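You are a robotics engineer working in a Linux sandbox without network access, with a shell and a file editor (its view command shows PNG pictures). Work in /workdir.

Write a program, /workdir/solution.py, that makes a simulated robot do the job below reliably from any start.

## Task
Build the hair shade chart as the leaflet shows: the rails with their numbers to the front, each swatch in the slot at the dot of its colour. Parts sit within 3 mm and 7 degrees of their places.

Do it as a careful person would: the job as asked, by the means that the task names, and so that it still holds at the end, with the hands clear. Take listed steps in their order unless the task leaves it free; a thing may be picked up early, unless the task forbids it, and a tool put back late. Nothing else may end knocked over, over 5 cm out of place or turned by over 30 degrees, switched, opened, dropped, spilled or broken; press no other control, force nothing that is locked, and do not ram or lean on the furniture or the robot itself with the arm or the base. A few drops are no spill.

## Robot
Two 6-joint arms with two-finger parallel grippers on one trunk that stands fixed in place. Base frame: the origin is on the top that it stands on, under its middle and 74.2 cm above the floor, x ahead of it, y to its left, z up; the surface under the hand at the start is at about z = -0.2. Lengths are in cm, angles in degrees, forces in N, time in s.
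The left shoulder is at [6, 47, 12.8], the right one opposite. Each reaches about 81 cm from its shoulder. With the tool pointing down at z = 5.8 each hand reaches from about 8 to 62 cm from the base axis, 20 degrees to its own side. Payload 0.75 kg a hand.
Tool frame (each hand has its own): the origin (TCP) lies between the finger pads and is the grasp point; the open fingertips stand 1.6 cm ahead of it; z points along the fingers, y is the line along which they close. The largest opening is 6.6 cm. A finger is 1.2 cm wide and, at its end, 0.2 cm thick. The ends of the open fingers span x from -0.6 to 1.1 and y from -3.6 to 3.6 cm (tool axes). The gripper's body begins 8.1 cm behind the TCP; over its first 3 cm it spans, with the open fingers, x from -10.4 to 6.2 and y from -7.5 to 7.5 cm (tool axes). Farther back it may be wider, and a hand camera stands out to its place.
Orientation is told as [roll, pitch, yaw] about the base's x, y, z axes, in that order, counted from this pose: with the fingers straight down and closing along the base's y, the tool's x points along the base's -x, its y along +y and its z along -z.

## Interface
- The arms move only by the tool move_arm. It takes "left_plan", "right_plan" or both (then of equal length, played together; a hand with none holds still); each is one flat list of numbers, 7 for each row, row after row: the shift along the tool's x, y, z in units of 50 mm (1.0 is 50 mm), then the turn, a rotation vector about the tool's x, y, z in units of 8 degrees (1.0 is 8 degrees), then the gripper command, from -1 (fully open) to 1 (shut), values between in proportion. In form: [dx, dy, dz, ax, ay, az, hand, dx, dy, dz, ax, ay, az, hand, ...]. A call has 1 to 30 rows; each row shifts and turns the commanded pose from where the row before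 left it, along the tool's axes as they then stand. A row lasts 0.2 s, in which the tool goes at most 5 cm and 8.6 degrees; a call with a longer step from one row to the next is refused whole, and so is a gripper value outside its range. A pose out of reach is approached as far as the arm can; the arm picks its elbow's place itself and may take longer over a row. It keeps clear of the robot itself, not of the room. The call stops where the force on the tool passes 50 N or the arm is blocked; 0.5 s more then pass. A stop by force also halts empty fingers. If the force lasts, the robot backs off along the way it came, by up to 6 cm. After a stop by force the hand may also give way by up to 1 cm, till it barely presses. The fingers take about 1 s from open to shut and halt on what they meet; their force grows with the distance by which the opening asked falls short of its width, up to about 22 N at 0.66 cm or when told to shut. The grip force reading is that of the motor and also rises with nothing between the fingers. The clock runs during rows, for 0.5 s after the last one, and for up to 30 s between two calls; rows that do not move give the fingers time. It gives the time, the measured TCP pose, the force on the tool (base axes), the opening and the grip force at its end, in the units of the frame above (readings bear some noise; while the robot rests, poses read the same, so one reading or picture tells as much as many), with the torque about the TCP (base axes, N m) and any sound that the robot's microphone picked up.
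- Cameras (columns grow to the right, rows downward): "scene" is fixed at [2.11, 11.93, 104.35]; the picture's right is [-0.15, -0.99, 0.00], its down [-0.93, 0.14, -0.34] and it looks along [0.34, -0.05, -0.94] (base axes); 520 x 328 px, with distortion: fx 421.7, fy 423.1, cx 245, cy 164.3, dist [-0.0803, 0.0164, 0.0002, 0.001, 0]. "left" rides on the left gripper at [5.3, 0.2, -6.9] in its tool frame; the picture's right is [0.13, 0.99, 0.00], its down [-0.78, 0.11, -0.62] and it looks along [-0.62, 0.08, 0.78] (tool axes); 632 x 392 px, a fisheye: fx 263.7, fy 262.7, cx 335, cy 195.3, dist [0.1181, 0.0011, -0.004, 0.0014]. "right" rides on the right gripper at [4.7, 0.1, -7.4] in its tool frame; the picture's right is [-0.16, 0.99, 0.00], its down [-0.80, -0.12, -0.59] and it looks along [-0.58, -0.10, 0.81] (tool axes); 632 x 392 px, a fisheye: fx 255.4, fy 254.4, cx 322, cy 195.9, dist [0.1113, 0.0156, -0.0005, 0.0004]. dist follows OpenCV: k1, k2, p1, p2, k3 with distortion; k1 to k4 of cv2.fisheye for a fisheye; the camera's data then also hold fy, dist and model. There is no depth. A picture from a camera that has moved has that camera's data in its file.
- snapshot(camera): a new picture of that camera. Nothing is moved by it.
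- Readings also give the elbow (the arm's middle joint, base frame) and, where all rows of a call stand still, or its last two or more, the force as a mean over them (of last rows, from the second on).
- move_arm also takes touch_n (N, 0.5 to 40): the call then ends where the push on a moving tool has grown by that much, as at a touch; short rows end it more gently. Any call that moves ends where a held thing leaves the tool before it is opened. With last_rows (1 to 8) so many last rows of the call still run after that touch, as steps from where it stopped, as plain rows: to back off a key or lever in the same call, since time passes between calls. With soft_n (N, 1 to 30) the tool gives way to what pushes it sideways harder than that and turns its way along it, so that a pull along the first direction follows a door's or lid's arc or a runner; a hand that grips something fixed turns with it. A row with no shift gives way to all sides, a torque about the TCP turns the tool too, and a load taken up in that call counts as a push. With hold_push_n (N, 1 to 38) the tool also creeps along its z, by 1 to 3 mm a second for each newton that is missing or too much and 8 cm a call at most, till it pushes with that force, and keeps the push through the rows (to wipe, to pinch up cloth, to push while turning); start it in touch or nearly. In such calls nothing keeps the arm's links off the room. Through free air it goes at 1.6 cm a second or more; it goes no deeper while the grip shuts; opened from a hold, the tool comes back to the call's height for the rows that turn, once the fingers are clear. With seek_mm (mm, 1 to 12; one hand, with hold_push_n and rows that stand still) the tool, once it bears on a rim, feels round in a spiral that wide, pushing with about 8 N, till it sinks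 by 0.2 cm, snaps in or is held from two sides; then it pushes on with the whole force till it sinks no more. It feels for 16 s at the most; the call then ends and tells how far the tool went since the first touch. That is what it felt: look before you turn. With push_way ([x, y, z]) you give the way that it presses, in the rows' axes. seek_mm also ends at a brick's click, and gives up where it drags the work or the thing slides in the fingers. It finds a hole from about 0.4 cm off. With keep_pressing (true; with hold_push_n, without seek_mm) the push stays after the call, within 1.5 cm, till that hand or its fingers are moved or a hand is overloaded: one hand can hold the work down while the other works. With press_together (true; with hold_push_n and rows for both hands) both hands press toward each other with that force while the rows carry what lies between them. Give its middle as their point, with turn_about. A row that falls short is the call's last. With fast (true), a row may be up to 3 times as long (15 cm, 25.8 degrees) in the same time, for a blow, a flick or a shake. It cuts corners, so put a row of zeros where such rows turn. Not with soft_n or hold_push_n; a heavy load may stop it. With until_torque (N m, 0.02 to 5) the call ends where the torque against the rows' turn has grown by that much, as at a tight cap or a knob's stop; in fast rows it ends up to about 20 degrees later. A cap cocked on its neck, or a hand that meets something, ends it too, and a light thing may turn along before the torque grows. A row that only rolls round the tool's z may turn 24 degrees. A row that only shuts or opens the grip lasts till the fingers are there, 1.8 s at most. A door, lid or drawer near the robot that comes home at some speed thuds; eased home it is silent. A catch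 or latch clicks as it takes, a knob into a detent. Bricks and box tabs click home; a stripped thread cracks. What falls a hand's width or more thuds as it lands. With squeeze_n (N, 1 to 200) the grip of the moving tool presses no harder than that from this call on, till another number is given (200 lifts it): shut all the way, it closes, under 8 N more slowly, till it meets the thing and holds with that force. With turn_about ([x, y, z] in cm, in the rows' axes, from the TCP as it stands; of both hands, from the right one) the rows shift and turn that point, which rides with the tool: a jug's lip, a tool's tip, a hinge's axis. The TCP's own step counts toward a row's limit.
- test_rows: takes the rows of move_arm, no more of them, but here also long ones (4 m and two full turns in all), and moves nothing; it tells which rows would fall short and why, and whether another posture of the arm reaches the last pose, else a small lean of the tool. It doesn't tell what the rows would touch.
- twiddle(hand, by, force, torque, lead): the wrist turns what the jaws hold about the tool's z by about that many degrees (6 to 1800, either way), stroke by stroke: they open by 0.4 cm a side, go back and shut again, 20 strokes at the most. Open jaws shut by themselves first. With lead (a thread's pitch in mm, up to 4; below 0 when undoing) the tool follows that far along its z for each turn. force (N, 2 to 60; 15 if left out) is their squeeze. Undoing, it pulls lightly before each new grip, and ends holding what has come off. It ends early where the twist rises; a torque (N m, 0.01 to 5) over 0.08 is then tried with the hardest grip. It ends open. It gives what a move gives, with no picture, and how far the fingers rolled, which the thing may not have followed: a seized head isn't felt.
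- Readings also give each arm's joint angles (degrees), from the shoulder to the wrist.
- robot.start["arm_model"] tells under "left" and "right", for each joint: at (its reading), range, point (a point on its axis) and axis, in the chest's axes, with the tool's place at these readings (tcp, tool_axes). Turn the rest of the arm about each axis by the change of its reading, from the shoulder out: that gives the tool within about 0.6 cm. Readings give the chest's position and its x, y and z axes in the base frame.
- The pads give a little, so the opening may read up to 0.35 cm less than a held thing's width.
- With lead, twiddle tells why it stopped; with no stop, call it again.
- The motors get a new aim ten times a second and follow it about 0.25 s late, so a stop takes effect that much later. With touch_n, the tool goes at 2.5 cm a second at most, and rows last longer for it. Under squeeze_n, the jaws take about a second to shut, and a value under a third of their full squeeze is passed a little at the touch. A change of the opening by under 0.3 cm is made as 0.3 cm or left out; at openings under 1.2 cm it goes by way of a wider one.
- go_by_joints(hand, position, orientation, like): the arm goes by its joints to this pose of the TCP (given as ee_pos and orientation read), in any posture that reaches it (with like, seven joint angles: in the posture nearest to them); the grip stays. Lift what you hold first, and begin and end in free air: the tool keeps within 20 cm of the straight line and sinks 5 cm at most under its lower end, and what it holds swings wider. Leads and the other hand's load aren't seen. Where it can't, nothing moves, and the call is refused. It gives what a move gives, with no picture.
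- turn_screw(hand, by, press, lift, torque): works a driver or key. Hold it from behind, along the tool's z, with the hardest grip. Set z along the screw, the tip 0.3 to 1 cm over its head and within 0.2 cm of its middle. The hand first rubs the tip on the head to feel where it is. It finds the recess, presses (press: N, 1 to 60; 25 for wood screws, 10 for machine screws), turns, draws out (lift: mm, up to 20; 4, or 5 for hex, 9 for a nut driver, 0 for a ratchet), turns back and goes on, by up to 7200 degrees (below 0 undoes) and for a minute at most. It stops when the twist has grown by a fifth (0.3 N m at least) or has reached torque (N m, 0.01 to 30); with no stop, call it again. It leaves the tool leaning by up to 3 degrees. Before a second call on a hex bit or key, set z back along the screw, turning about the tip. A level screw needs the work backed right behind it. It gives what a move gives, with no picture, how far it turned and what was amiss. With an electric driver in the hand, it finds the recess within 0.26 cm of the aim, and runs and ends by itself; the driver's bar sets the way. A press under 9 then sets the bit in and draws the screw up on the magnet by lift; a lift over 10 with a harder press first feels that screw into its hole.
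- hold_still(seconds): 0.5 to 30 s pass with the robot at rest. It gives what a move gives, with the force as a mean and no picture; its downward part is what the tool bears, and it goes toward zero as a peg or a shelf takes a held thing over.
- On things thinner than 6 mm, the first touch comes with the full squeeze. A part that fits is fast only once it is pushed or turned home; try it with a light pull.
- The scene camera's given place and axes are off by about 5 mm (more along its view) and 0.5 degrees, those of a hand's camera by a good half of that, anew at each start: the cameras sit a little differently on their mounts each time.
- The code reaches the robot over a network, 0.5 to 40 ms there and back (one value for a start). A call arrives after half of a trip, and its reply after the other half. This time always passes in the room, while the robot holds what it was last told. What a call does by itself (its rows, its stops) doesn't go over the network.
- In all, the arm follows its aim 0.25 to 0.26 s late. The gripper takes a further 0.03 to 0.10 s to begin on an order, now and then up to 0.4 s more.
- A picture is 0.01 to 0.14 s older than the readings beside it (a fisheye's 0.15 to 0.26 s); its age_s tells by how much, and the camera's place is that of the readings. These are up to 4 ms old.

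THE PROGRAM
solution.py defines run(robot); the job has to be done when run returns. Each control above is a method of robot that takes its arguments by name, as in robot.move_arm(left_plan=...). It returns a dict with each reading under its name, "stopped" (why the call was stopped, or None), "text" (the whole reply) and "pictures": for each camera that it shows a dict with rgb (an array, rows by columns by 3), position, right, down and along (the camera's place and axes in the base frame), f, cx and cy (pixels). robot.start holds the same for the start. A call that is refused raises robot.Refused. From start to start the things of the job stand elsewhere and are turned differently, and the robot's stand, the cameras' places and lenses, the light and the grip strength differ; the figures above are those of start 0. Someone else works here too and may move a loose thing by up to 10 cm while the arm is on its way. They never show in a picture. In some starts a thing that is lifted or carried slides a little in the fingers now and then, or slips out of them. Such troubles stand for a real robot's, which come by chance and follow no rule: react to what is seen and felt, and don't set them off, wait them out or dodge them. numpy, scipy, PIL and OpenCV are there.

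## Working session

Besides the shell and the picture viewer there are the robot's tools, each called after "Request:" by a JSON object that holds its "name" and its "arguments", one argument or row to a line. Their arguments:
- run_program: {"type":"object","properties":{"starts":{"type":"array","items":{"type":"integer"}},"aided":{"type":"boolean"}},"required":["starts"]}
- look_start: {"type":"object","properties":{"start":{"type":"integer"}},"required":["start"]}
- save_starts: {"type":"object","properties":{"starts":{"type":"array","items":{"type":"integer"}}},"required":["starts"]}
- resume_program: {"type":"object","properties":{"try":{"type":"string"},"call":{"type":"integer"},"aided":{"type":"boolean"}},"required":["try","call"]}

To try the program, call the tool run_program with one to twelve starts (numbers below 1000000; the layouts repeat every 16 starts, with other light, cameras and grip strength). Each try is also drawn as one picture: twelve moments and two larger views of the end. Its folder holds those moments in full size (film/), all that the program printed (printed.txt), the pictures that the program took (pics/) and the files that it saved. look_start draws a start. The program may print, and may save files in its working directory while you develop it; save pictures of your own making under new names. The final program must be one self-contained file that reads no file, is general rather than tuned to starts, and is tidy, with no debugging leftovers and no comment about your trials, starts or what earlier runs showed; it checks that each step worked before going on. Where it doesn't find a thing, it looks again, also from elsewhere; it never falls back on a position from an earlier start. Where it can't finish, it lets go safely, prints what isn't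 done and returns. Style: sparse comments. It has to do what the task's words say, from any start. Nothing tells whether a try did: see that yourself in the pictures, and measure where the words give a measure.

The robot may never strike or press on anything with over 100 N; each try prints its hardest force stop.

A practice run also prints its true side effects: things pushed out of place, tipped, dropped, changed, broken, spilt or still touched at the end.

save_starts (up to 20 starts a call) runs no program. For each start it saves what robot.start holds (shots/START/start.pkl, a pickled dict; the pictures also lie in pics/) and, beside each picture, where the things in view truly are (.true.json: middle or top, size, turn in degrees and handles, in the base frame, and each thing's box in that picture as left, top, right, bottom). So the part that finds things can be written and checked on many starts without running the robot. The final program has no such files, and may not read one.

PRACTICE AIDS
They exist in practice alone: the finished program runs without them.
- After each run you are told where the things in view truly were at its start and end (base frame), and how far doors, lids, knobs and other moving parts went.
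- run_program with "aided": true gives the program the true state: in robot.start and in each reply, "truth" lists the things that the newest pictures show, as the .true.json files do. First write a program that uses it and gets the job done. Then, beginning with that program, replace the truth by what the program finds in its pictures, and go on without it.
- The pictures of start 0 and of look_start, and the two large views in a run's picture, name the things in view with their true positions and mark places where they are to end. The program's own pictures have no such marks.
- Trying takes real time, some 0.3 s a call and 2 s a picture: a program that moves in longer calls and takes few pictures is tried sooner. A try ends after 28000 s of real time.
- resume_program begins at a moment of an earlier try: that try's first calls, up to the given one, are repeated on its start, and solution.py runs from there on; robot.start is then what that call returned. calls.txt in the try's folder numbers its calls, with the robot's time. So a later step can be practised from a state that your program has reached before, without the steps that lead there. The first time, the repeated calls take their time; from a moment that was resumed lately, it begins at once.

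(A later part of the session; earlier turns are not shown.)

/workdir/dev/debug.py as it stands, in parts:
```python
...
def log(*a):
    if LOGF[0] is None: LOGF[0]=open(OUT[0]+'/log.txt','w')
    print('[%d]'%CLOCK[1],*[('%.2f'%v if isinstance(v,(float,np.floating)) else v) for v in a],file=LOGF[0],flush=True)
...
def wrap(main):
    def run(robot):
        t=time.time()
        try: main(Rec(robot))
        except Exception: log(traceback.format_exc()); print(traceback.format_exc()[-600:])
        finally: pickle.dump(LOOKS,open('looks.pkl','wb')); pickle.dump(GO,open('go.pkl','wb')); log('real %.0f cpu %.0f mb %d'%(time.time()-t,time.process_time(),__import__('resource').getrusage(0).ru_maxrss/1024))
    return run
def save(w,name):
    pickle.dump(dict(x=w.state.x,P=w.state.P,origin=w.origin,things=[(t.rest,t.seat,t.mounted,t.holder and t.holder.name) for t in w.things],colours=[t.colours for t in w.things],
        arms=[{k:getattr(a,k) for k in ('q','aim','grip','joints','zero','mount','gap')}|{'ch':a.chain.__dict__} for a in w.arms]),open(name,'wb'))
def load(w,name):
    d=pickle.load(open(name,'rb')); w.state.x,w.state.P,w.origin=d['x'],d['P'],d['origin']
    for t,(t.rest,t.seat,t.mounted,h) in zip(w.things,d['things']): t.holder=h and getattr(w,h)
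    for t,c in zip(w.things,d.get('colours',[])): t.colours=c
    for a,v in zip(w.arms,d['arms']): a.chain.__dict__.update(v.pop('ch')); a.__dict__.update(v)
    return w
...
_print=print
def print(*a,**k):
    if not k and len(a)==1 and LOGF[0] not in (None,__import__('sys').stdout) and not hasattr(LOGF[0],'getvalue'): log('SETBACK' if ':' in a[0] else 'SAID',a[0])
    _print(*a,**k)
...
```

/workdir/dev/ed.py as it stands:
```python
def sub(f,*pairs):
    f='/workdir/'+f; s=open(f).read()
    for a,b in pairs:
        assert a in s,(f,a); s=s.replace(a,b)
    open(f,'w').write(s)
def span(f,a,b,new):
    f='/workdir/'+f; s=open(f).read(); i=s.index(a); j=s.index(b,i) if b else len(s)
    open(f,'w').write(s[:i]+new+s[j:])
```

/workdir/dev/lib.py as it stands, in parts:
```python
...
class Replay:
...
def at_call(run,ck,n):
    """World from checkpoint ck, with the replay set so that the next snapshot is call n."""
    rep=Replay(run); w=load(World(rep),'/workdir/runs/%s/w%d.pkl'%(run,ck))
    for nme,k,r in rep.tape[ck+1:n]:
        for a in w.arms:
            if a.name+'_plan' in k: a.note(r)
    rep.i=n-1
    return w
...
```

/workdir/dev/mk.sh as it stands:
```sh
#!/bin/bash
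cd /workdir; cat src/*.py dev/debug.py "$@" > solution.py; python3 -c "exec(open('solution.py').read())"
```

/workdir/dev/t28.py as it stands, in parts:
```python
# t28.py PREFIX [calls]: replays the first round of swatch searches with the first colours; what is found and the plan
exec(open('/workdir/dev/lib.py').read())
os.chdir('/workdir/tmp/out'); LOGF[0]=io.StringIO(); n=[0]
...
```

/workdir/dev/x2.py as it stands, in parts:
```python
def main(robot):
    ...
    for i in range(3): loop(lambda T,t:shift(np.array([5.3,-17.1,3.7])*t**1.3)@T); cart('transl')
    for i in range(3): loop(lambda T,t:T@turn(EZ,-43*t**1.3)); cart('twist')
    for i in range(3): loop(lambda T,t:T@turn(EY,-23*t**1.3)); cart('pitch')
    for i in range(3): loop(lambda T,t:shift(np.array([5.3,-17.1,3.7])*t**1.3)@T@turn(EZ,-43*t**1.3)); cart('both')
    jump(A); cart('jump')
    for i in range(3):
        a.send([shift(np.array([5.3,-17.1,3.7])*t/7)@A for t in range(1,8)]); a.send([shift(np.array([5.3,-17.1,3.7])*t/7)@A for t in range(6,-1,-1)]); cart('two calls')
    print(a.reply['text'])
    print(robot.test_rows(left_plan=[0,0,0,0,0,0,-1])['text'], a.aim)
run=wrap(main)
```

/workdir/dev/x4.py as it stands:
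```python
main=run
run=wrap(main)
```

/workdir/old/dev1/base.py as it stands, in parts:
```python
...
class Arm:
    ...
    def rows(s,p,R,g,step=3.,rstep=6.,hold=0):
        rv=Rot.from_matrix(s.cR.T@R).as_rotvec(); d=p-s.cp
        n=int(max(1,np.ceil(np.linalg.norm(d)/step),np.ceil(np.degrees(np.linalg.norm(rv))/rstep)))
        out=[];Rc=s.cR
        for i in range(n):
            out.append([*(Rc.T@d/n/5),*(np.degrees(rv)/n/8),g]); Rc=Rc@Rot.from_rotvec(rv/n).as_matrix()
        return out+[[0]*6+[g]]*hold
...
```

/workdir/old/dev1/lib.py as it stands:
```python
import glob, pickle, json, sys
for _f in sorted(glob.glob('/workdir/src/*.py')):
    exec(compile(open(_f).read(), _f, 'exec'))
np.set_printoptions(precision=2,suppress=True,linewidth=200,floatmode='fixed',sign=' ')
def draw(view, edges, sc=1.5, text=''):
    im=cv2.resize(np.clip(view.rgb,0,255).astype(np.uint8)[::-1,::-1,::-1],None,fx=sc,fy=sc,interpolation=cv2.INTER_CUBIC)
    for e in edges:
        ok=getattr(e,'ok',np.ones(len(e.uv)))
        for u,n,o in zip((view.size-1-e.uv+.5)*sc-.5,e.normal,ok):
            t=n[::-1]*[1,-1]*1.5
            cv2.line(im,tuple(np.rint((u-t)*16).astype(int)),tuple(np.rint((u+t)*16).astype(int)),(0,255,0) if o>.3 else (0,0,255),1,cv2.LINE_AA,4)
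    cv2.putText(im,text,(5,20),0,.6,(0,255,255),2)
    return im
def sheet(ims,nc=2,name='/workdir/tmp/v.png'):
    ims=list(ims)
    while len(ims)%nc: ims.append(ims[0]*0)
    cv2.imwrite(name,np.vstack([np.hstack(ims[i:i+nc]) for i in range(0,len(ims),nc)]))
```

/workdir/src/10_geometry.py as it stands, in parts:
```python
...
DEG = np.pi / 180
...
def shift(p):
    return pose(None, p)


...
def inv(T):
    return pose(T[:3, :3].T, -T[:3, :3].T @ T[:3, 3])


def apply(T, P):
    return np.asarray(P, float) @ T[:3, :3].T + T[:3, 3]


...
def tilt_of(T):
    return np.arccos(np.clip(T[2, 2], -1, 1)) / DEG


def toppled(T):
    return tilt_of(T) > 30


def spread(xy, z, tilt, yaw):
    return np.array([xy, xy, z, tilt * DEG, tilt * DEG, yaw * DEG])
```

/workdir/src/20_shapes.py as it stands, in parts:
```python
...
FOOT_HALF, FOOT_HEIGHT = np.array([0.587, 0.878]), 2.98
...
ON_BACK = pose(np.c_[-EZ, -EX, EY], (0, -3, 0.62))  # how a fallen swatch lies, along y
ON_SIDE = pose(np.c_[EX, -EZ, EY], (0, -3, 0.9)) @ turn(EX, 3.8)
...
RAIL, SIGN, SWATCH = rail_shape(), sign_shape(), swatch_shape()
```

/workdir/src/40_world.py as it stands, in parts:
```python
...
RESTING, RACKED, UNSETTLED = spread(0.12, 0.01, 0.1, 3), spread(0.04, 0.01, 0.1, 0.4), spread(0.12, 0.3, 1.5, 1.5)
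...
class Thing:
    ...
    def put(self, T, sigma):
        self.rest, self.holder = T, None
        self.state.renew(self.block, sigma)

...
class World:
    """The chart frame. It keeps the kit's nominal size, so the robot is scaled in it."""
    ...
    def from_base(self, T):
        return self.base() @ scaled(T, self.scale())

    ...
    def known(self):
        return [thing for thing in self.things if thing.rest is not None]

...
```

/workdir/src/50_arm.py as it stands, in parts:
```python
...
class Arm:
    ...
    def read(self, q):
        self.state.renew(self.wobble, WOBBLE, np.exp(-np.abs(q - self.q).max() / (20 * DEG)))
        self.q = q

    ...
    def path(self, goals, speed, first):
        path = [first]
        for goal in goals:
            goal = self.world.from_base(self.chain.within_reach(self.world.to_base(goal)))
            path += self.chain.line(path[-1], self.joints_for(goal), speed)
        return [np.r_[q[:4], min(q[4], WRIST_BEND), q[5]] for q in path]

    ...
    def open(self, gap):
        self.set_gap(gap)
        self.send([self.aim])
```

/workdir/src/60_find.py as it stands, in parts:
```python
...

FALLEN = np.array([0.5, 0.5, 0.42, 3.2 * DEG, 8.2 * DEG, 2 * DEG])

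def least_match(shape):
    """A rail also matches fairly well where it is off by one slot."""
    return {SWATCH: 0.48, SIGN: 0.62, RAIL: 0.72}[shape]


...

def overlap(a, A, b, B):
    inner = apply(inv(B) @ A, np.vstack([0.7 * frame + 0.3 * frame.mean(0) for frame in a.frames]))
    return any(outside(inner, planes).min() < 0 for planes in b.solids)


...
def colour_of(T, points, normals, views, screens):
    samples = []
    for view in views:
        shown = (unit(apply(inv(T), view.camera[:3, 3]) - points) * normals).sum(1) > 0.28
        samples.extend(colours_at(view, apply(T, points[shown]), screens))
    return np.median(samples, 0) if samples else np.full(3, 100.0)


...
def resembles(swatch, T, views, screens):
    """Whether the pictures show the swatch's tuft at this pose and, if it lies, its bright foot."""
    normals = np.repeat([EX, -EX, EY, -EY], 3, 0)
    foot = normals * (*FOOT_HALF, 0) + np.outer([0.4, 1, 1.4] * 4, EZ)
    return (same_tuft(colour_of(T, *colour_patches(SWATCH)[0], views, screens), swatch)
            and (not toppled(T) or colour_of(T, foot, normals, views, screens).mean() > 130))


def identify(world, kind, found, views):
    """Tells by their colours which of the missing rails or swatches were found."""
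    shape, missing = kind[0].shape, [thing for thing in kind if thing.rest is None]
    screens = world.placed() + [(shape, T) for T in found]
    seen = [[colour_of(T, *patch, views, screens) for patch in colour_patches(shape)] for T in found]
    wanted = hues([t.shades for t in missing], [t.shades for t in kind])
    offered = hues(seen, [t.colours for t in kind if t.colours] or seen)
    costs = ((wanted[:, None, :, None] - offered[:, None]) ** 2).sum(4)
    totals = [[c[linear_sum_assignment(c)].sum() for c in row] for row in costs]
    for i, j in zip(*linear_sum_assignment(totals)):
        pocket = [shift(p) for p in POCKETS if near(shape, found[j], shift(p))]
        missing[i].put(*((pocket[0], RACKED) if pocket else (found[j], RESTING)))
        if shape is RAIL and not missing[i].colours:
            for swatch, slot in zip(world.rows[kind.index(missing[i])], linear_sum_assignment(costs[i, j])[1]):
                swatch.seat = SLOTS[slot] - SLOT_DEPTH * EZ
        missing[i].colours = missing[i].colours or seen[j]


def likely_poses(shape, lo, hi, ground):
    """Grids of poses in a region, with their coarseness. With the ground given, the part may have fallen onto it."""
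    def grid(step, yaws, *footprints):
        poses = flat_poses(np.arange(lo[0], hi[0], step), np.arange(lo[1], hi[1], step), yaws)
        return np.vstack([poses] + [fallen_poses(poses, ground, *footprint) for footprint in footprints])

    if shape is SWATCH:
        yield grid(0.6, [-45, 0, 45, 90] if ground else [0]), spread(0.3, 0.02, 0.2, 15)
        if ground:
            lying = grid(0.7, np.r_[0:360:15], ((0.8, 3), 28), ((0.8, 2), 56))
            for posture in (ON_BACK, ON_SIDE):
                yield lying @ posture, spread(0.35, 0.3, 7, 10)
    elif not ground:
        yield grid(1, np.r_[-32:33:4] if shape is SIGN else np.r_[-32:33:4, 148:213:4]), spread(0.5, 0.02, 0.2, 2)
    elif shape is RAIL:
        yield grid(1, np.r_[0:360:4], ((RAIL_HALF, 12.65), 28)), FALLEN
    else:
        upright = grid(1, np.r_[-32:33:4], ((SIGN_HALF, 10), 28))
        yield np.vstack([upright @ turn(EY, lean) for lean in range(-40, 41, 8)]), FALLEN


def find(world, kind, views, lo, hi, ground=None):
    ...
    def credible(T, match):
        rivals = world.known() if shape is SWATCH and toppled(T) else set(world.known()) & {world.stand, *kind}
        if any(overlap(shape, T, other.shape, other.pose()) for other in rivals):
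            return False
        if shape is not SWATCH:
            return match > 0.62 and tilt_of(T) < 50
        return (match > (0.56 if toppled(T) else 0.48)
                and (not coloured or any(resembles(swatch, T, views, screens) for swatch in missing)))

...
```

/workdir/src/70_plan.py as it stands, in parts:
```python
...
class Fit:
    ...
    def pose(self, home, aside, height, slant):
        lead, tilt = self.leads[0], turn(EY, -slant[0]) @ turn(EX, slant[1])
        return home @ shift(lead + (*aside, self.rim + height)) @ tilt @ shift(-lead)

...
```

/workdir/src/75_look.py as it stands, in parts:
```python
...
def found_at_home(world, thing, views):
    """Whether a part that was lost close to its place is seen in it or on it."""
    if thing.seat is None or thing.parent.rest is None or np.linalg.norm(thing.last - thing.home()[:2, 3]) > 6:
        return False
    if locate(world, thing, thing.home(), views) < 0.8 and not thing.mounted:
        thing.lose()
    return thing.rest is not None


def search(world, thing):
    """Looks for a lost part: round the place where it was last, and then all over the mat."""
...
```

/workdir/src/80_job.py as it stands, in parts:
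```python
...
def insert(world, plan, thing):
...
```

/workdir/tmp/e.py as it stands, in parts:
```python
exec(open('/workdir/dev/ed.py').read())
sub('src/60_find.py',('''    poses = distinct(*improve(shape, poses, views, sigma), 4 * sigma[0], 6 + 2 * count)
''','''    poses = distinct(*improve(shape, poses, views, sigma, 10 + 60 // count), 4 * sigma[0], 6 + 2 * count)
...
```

View /workdir/tmp/v.png

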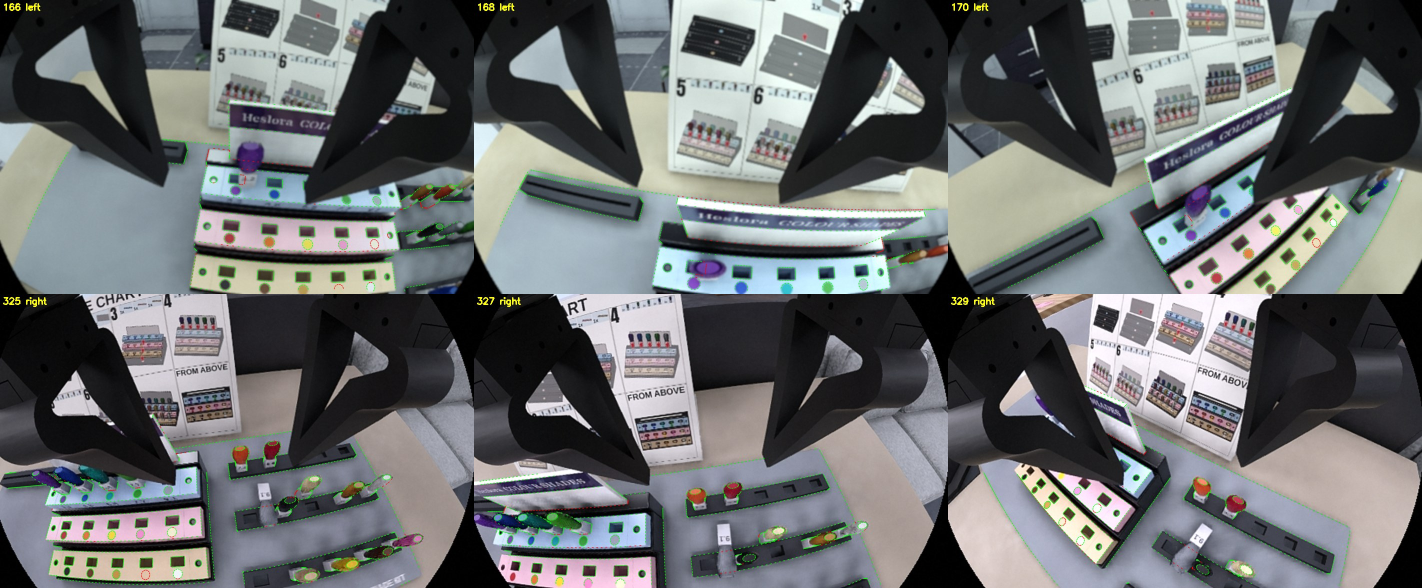

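```bash
cd /workdir && python3 - <<'E'
import sys; sys.path.insert(0,'dev')
from ed import *
sub('src/60_find.py',
('''def overlap(a, A, b, B):
    inner = apply(inv(B) @ A, np.vstack([0.7 * frame + 0.3 * frame.mean(0) for frame in a.frames]))
''','''def overlap(a, A, b, B):
    core = 0.3 if a is SWATCH and b is not SWATCH else 0.7
    inner = apply(inv(B) @ A, np.vstack([core * frame + (1 - core) * frame.mean(0) for frame in a.frames]))
'''),
('FALLEN = np.array([0.5, 0.5, 0.42, 3.2 * DEG, 8.2 * DEG, 2 * DEG])','FALLEN, TUMBLED = np.array([0.5, 0.5, 0.42, 3.2 * DEG, 8.2 * DEG, 2 * DEG]), spread(0.35, 0.3, 7, 10)'),
('''        missing[i].put(*((pocket[0], RACKED) if pocket else (found[j], RESTING)))
''','''        level = tilt_of(found[j]) < 3 or shape is RAIL
        missing[i].put(*((pocket[0], RACKED) if pocket else (found[j], RESTING if level else TUMBLED / 2)))
'''))
span('src/60_find.py','    if shape is SWATCH:\n        yield grid(0.6','    elif not ground','''    if shape is SWATCH:
        yield grid(0.6, [-45, 0, 45, 90] if ground else [0]), spread(0.3, 0.02, 0.2, 15)
        if ground:
            lying = grid(0.7, np.r_[0:360:15], ((0.8, 3), 28), ((0.8, 2), 56))
            for poses in (grid(0.6, np.r_[-60:91:30], (FOOT_HALF, 14)), lying @ ON_BACK, lying @ ON_SIDE):
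                yield poses, TUMBLED
''')
sub('src/75_look.py',('views) < 0.8 and not','views) < least_match(thing.shape) + 0.1 and not'))
E
export OMP_NUM_THREADS=1 V=
(python3 dev/t28.py 029_start161 397;python3 dev/t28.py 029_start163 216 356;python3 dev/t28.py 029_start165 272 433 626; python3 dev/t28.py 029_start162 ) > tmp/b1.txt 2>&1 &
(python3 dev/t28.py 029_start160 322 436 529; python3 dev/t28.py 028_start157 163; python3 dev/t28.py 028_start159 451 490 592 758 ) > tmp/b2.txt 2>&1; wait; cat tmp/b1.txt tmp/b2.txt | cut -c1-135
```

```text
029_start161 397 green swatch 13s
     green [ -4.06 -16.36   1.05] 63 right c1.8 [-0.1, 0.0, 1.5] w1.8 sp1.3 lea side 20 0s
029_start163 216 teal swatch 12s
     teal  [ 12.88 -26.66   0.97] 117 right c51.6 [0.1, 0.0, 1.5] w1.8 sp1.3 lea side 0 1s
029_start163 356 red swatch 12s
     red s [ -2.16 -15.31   0.95] 87 right c6.4 [0.0, 0.1, 1.5] w1.2 sp1.3 lean side -69 1s
029_start165 272 blue swatch 10s
     blue  [-14.39  -1.49   0.49] 99 left c1.7 [-0.1, 0.0, 1.5] w1.8 sp1.3 lean side -20 0s
029_start165 433 grey swatch 10s
     grey  [  3.93 -22.74   0.95] 79 right c3.4 [-0.0, 0.0, 1.5] w1.8 sp0.7 lea side -20 2s
029_start165 626 red swatch 10s
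029_start162 176 purple swatch 9s
     purpl [-11.86  -2.11   1.40] 0 left c1.4 [0.0, 0.0, 2.1] w1.2 sp0.6 lean  side 0 0s
029_start162 305 grey swatch 10s
     grey  [  5.61 -33.88   1.56] 0 right c1.5 [0.0, 0.0, 2.1] w1.2 sp0.6 lean side 0 0s
029_start162 390 orange swatch 10s
     orang [ -2.84 -17.87   0.57] 92 right c2.2 [0.0, 0.0, 1.5] w1.8 sp1.3 lean side -20 1s
029_start160 322 grey swatch 13s
     grey  [  3.89 -21.87   0.86] 82 right c-0.8 [0.3, 0.0, 1.5] w1.8 sp1.3 lea side 0 2s
029_start160 436 orange swatch 13s
     orang [-11.29  -1.96   1.52] 0 left c-0.8 [0.0, 0.0, 2.1] w1.2 sp1.0 lean side 0 0s
029_start160 529 yellow swatch 10s
     black [-2.71 -8.69  4.27] 22 left c0.3 [0.0, 0.0, 4.6] w1.2 sp1.0 lean  side 0 0s
     yello [ -5.27 -24.03   1.09] 83 right c1.8 [-0.1, 0.0, 1.5] w1.8 sp1.3 lea side 20 0s
028_start157 163 purple swatch 2s
028_start159 451 cream swatch 9s
     cream [  8.84 -38.31   1.50] 0 right c-0.3 [0.0, 0.0, 2.1] w1.2 sp1.0 lea side 0 0s
028_start159 490 red swatch 10s
     red s [ -2.99 -14.15   1.49] 0 right c0.1 [0.0, 0.0, 2.1] w1.2 sp1.0 lean side 0 0s
028_start159 592 cream swatch 10s
     cream [ -5.20 -11.79   3.79] 93 right c-0.4 [0.3, 0.0, 1.5] w1.8 sp1.3 lea side 0 2s
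028_start159 758 gold swatch 10s
     gold  [ -5.01 -16.22   0.71] 94 right c-1.0 [0.3, 0.0, 1.5] w1.8 sp1.3 lea side 0 2s
```

```bash
cd /workdir && python3 - <<'E'
import sys; sys.path.insert(0,'dev')
from ed import *
sub('src/60_find.py',
('''            for poses in (grid(0.6, np.r_[-60:91:30], (FOOT_HALF, 14)), lying @ ON_BACK, lying @ ON_SIDE):
                yield poses, TUMBLED
''','''            yield lying @ ON_BACK, TUMBLED * (1, 1, 0.4, 1, 0.3, 1)
            yield lying @ ON_SIDE, TUMBLED * (1, 1, 0.4, 0.3, 1, 1)
            yield grid(0.6, np.r_[-60:91:30], (FOOT_HALF, 14)), TUMBLED
'''),
('''    """Whether the pictures show the swatch's tuft at this pose and, if it lies, its bright foot."""''','''    """Whether the pictures show the swatch's tuft and a bright foot at this pose."""'''),
('(not toppled(T) or colour_of(T, foot, normals, views, screens).mean() > 130))','colour_of(T, foot, normals, views, screens).mean() > (130 if toppled(T) else 65))'),
('(0.56 if toppled(T) else 0.48)','(0.48 if T[2, 3] < 0.3 and not toppled(T) else 0.56)'),
('world.known() if shape is SWATCH and toppled(T) else','world.known() if coloured and (toppled(T) or T[2, 3] > 1) else'))
E
export OMP_NUM_THREADS=1 V=
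(python3 dev/t28.py 029_start161 397;python3 dev/t28.py 029_start163 216 356;V=1 python3 dev/t28.py 029_start165 626; python3 dev/t28.py 029_start164 398 443;  python3 dev/t28.py 028_start156 238 457 544) > tmp/b1.txt 2>&1 &
(python3 dev/t28.py 029_start160 322 529; python3 dev/t28.py 028_start157 335 446 530 586 768; python3 dev/t28.py 028_start158 186 317  ) > tmp/b2.txt 2>&1; wait; cat tmp/b1.txt tmp/b2.txt | cut -c1-135; grep FOUND runs/029_start165/log.txt | tail -1
```

```text
029_start161 397 green swatch 10s
     green [ -4.04 -16.35   1.00] 63 right c1.9 [-0.1, 0.0, 1.5] w1.8 sp1.3 lea side 20 0s
029_start163 216 teal swatch 9s
     teal  [ 12.92 -26.68   0.43] 85 right c1.4 [0.0, 0.0, 1.5] w1.8 sp0.7 lean side -20 1s
029_start163 356 red swatch 10s
     red s [ -2.18 -15.30   0.99] 89 right c9.1 [0.0, 0.1, 1.5] w1.2 sp1.3 lean side -69 1s
0.69 [ 2.39 -3.97  5.59] 87 []
0.62 [ 2.43  4.53  5.51] 86 []
res False [ 2.39 -3.97  5.59] [-43.50  28.50  37.50]
res False [ 2.43  4.53  5.51] [-57.00  13.00  20.00]
029_start165 626 red swatch 10s
029_start164 398 grey swatch 9s
     grey  [ 10.17 -15.42   0.79] 82 right c63.0 [0.0, 0.3, 5.5] w1.3 sp0.7 lea side -69 1s
029_start164 443 orange swatch 9s
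     orang [  0.19 -41.89   1.58] 106 right c1.9 [0.0, 0.5, 5.5] w1.3 sp1.3 lean side -86 0s
028_start156 238 blue swatch 9s
     blue  [-4.22 -3.23  3.80] 90 right c3.8 [0.0, 0.0, 1.5] w1.8 sp0.7 lean side 20 3s
028_start156 457 pink swatch 10s
     pink  [  0.18 -15.70   0.57] 89 right c4.3 [-0.0, 0.0, 5.5] w2.5 sp0.7 lea side -20 3s
028_start156 544 brown swatch 9s
     brown [ -3.04 -16.92   0.89] 87 right c0.0 [0.0, 0.2, 1.5] w1.2 sp0.7 lean side -86 1s
029_start160 322 grey swatch 10s
029_start160 529 yellow swatch 9s
     black [  0.40 -23.86   1.65] 14 right c2.8 [0.0, 0.0, 4.6] w1.2 sp1.0 lean side 0 0s
     yello [ -5.26 -24.02   1.07] 80 right c-1.0 [0.2, 0.0, 1.5] w1.8 sp1.3 lea side 0 1s
028_start157 335 blue swatch 2s
028_start157 446 green swatch 9s
     gold  [  7.23 -19.71   1.55] 89 right c2.1 [0.2, 0.0, 1.5] w1.8 sp0.7 lean side 0 1s
     green [  4.73 -22.73   1.00] 77 right c2.4 [0.0, 0.0, 1.5] w1.8 sp1.3 lean side -20 1s
028_start157 530 grey swatch 9s
     grey  [  2.58 -17.69   1.08] 90 right c27.8 [0.0, -0.0, 1.5] w1.2 sp0.7 le side -69 1s
028_start157 586 orange swatch 10s
     orang [-7.61  0.73  3.29] 123 right c0.8 [0.2, 0.0, 1.5] w1.8 sp1.3 lean side 0 1s
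028_start157 768 brown swatch 10s
     brown [ -4.24 -14.06   0.57] 93 right c4.5 [0.2, 0.0, 5.5] w2.5 sp0.7 lean side 0 1s
028_start158 186 blue swatch 9s
     blue  [-10.67   0.36   0.64] 91 right c1.7 [-0.1, 0.0, 1.5] w1.8 sp1.3 lea side -20 0s
028_start158 317 green swatch 10s
     green [ -4.68 -14.82   0.73] 76 right c1.2 [0.3, 0.0, 5.5] w2.5 sp1.3 lean side 0 1s
[659] FOUND [ -13.56    1.17    0.50  130.89   14.97 -118.81]
```

```bash
cd /workdir && python3 - <<'E'
import sys; sys.path.insert(0,'dev')
from ed import *
sub('src/75_look.py',('views) < least_match(thing.shape) + 0.1 and not','views) < 0.8 and not'))
E
export OMP_NUM_THREADS=1; V=1 python3 dev/t28.py 028_start157 163 335 | cut -c1-120; python3 dev/lint.py; python3 dev/smoke.py dev/x4.py 008_start1 | tail -1; cat dev/x5.py; cp -r src old/src_030; cat shots/0/pics/*scene*.true.json 2>/dev/null | python3 -c "
import json,sys
d=json.load(sys.stdin); d=d if isinstance(d,list) else d.get('things',d)
for t in d:
    if 'swatch' not in str(t): print(str(t)[:260])"
```

```text
0.78 [ 4.99  7.59  7.18] 0 []
0.48 [ 2.20 -0.80  6.22] 88 []
res True [ 4.99  7.59  7.18] [  8.00  15.00  27.00]
028_start157 163 purple swatch 9s
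     purpl [ 4.99  7.60  8.68] 0 left c2.7 [0.0, 0.0, 4.6] w1.2 sp0.6 lean  side 0 0s
0.83 [ 0.13  2.32  7.49] 128 []
0.51 [ 3.57  0.48  7.99] 89 []
res True [ 0.13  2.32  7.49] [ 12.00   9.00   3.00]
028_start157 335 blue swatch 10s
     blue  [-0.95  2.78  6.56] 128 left c2.8 [0.2, 0.0, 5.5] w2.5 sp1.3 lean  side 0 0s
unused def __lt__
unused global set()
unused attr set()
60_find.py 256         rivals = world.known() if coloured and (toppled(T) or T[2, 3] > 1) else set(world.known()) & {world.stand, *kind}
The chart is complete.
# drops the carried parts at random rows of their way; only the first steps of the job
DROPS={}; ARMED=[None]; RNG=np.random.default_rng(int(time.time()*1000)%2**31); N_DROP={'rail':2,'sign':0,'swatch':0}
_insert=insert
def insert(w,p,t):
    if DROPS.get(t.name,0)<N_DROP[t.name.split()[-1]]: DROPS[t.name]=DROPS.get(t.name,0)+1; ARMED[0]=p
    _insert(w,p,t)
LEFT=[0]
around('send',lambda a,aims,**k:LEFT.__setitem__(0,len(aims)),None,Arm)
class Dropper:
    def __init__(s,r): s.r=r; s.start=r.start; s.Refused=r.Refused
    def __getattr__(s,n): return getattr(s.r,n)
    def move_arm(s,**k):
        p=ARMED[0]
        if p is None: return s.r.move_arm(**k)
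        key=p.arm.name+'_plan'; rows=np.array(k[key]).reshape(-1,7)
        if LEFT[0]>40 and RNG.random()<.6: LEFT[0]-=30; return s.r.move_arm(**k)
        ARMED[0]=None; n=int(RNG.uniform(.3,.85)*len(rows))
        log('DROP at row',n,'of',len(rows)); rows=rows[:n+1]; rows[-1,6]=1-(p.hold.width+.35)/3.3
        r=dict(s.r.move_arm(**{key:[float(v) for v in rows.ravel()]})); r['stopped']='injected'; r[p.arm.name+'_finger_gap']=0.0
        return r
def fill(w,row): pass
def inspect(w): park(w,w.left)
main=run
run=wrap(lambda r:main(Dropper(r)))
{'name': 'header sign', 'centre': [45.9, 39.4, 5.9], 'size': [19.9, 0.5, 10.7], 'yaw': 96.0, 'tilt': 0, 'foot_top_z': [0.5, 11.3], 'box': [68, 133, 157, 165]}
{'name': 'natural shade rail', 'centre': [38.5, 39.6, 1.4], 'size': [25.2, 3.8, 1.8], 'yaw': 88.0, 'tilt': 0, 'foot_top_z': [0.5, 2.3], 'box': [70, 175, 169, 197]}
{'name': 'warm shade rail', 'centre': [29.1, 39.0, 1.4], 'size': [25.2, 3.8, 1.8], 'yaw': 96.0, 'tilt': 0, 'foot_top_z': [0.5, 2.3], 'box': [73, 199, 174, 240]}
{'name': 'cool shade rail', 'centre': [22.2, 38.4, 1.4], 'size': [25.2, 3.8, 1.8], 'yaw': -84.0, 'tilt': 0, 'foot_top_z': [0.5, 2.3], 'box': [84, 226, 180, 263]}
```

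```bash
cd /workdir && cat > tmp/t.py <<'E'
exec(open('/workdir/dev/lib.py').read())
import re
for f in sorted(glob.glob('/workdir/runs/0[12]*/log.txt')):
    L=open(f).read().split('\n'); rep=None
    for i,l in enumerate(L):
        if 'REPLY' in l and 'held thing left' in l:
            c=int(l[1:l.index(']')]); run=f.split('/')[-2]; head=[x for x in L[:i] if '=====' in x][-1]; ck=int(head[1:head.index(']')])
            rep=rep or Replay(run); n,k,r=rep.tape[c]; nm='left' if 'left_plan' in k else 'right'
            try:
                w=load(World(rep),'/workdir/runs/%s/w%d.pkl'%(run,ck)); P=lambda r:w.from_base(shift(r[nm+'_ee_pos']))[:3,3].round(1).tolist()
                prev=[x for x in rep.tape[:c] if x[0]=='move_arm' and nm+'_plan' in x[1]][-1][2]
                _print(run,c,c-ck,head.split()[2:4],re.search(r'row \d+',l)[0],'of',len(k[nm+'_plan'])//7,P(prev),'->',P(r))
            except Exception as e: _print(run,c,e)
E
OMP_NUM_THREADS=1 python3 tmp/t.py
```

```text
010_start3 178 8 ['cool', 'rail'] row 2 of 2 [-11.4, 28.9, 3.6] -> [-10.9, 28.1, 3.8]
018_start108 121 8 ['cool', 'rail'] row 10 of 10 [-10.8, 28.1, 2.7] -> [-10.8, 28.2, 5.5]
019_start110 71 10 ['natural', 'rail'] row 17 of 29 [4.4, 28.8, 4.8] -> [-2.7, 20.5, 10.0]
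019_start110 212 12 ['cool', 'rail'] row 6 of 30 [-10.8, 29.3, 5.0] -> [-10.7, 29.4, 10.9]
019_start112 138 10 ['cool', 'rail'] row 8 of 29 [-10.5, 28.0, 5.0] -> [-10.3, 27.4, 11.2]
022_start124 102 10 ['natural', 'rail'] row 7 of 15 [-2.0, 26.8, 5.2] -> [-1.9, 26.2, 10.1]
022_start124 306 14 ['cool', 'rail'] row 22 of 23 [3.5, 3.5, 10.5] -> [2.9, 3.4, 12.2]
027_start149 293 11 ['red', 'swatch'] row 14 of 30 [9.3, -34.4, 7.1] -> [0.2, -19.3, 13.2]
027_start152 94 12 ['warm', 'rail'] row 8 of 30 [4.8, 30.6, 4.9] -> [-0.6, 27.8, 11.9]
027_start152 118 11 ['warm', 'rail'] row 4 of 30 [3.5, 30.3, 4.9] -> [3.5, 30.2, 10.9]
028_start158 74 10 ['natural', 'rail'] row 5 of 29 [4.4, 28.8, 5.0] -> [4.0, 28.6, 10.1]
029_start164 44 13 ['header', 'sign'] row 5 of 27 [10.7, 31.4, 12.2] -> [10.8, 31.3, 18.6]
029_start164 537 10 ['pink', 'swatch'] row 6 of 25 [-8.3, -38.2, 6.8] -> [-8.3, -38.1, 12.8]
```

```bash
cd /workdir && cat > dev/x9.py <<'E'
# drops the sign early in its carry, looks at it and ends
ARMED=[None]; RNG=np.random.default_rng(int(time.time()*1000)%2**31); N=[0]
_insert=insert
def insert(w,p,t):
    if t is w.sign and N[0]<NDROP: N[0]+=1; ARMED[0]=p
    _insert(w,p,t)
class Dropper:
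    def __init__(s,r): s.r=r; s.start=r.start; s.Refused=r.Refused
    def __getattr__(s,n): return getattr(s.r,n)
    def move_arm(s,**k):
        p=ARMED[0]
        if p is None: return s.r.move_arm(**k)
        key=p.arm.name+'_plan'; rows=np.array(k[key]).reshape(-1,7)
        ARMED[0]=None; n=int(RNG.choice([2,3,3,4,5,6,7,8,10,13,16]))
        log('DROP at row',n,'of',len(rows)); rows=rows[:n+2]; rows[-2:,6]=1-(p.hold.width+.8)/3.3
        r=dict(s.r.move_arm(**{key:[float(v) for v in rows.ravel()]})); r['stopped']='injected'; r[p.arm.name+'_finger_gap']=0.0
        return r
main=run
run=wrap(lambda r:main(Dropper(r)))
NDROP=1
E
cat > tmp/x.py <<'E'
class End(BaseException): pass
_find=find
def find(w,kind,views,lo,hi,ground=None):
    if ground: save(w,'w%d.pkl'%CLOCK[1]); raise End
    return _find(w,kind,views,lo,hi,ground)
_run=run
def run(r):
    with suppress(End): _run(r)
E
bash dev/mk.sh dev/x9.py tmp/x.py
```

```text
(no output)
```

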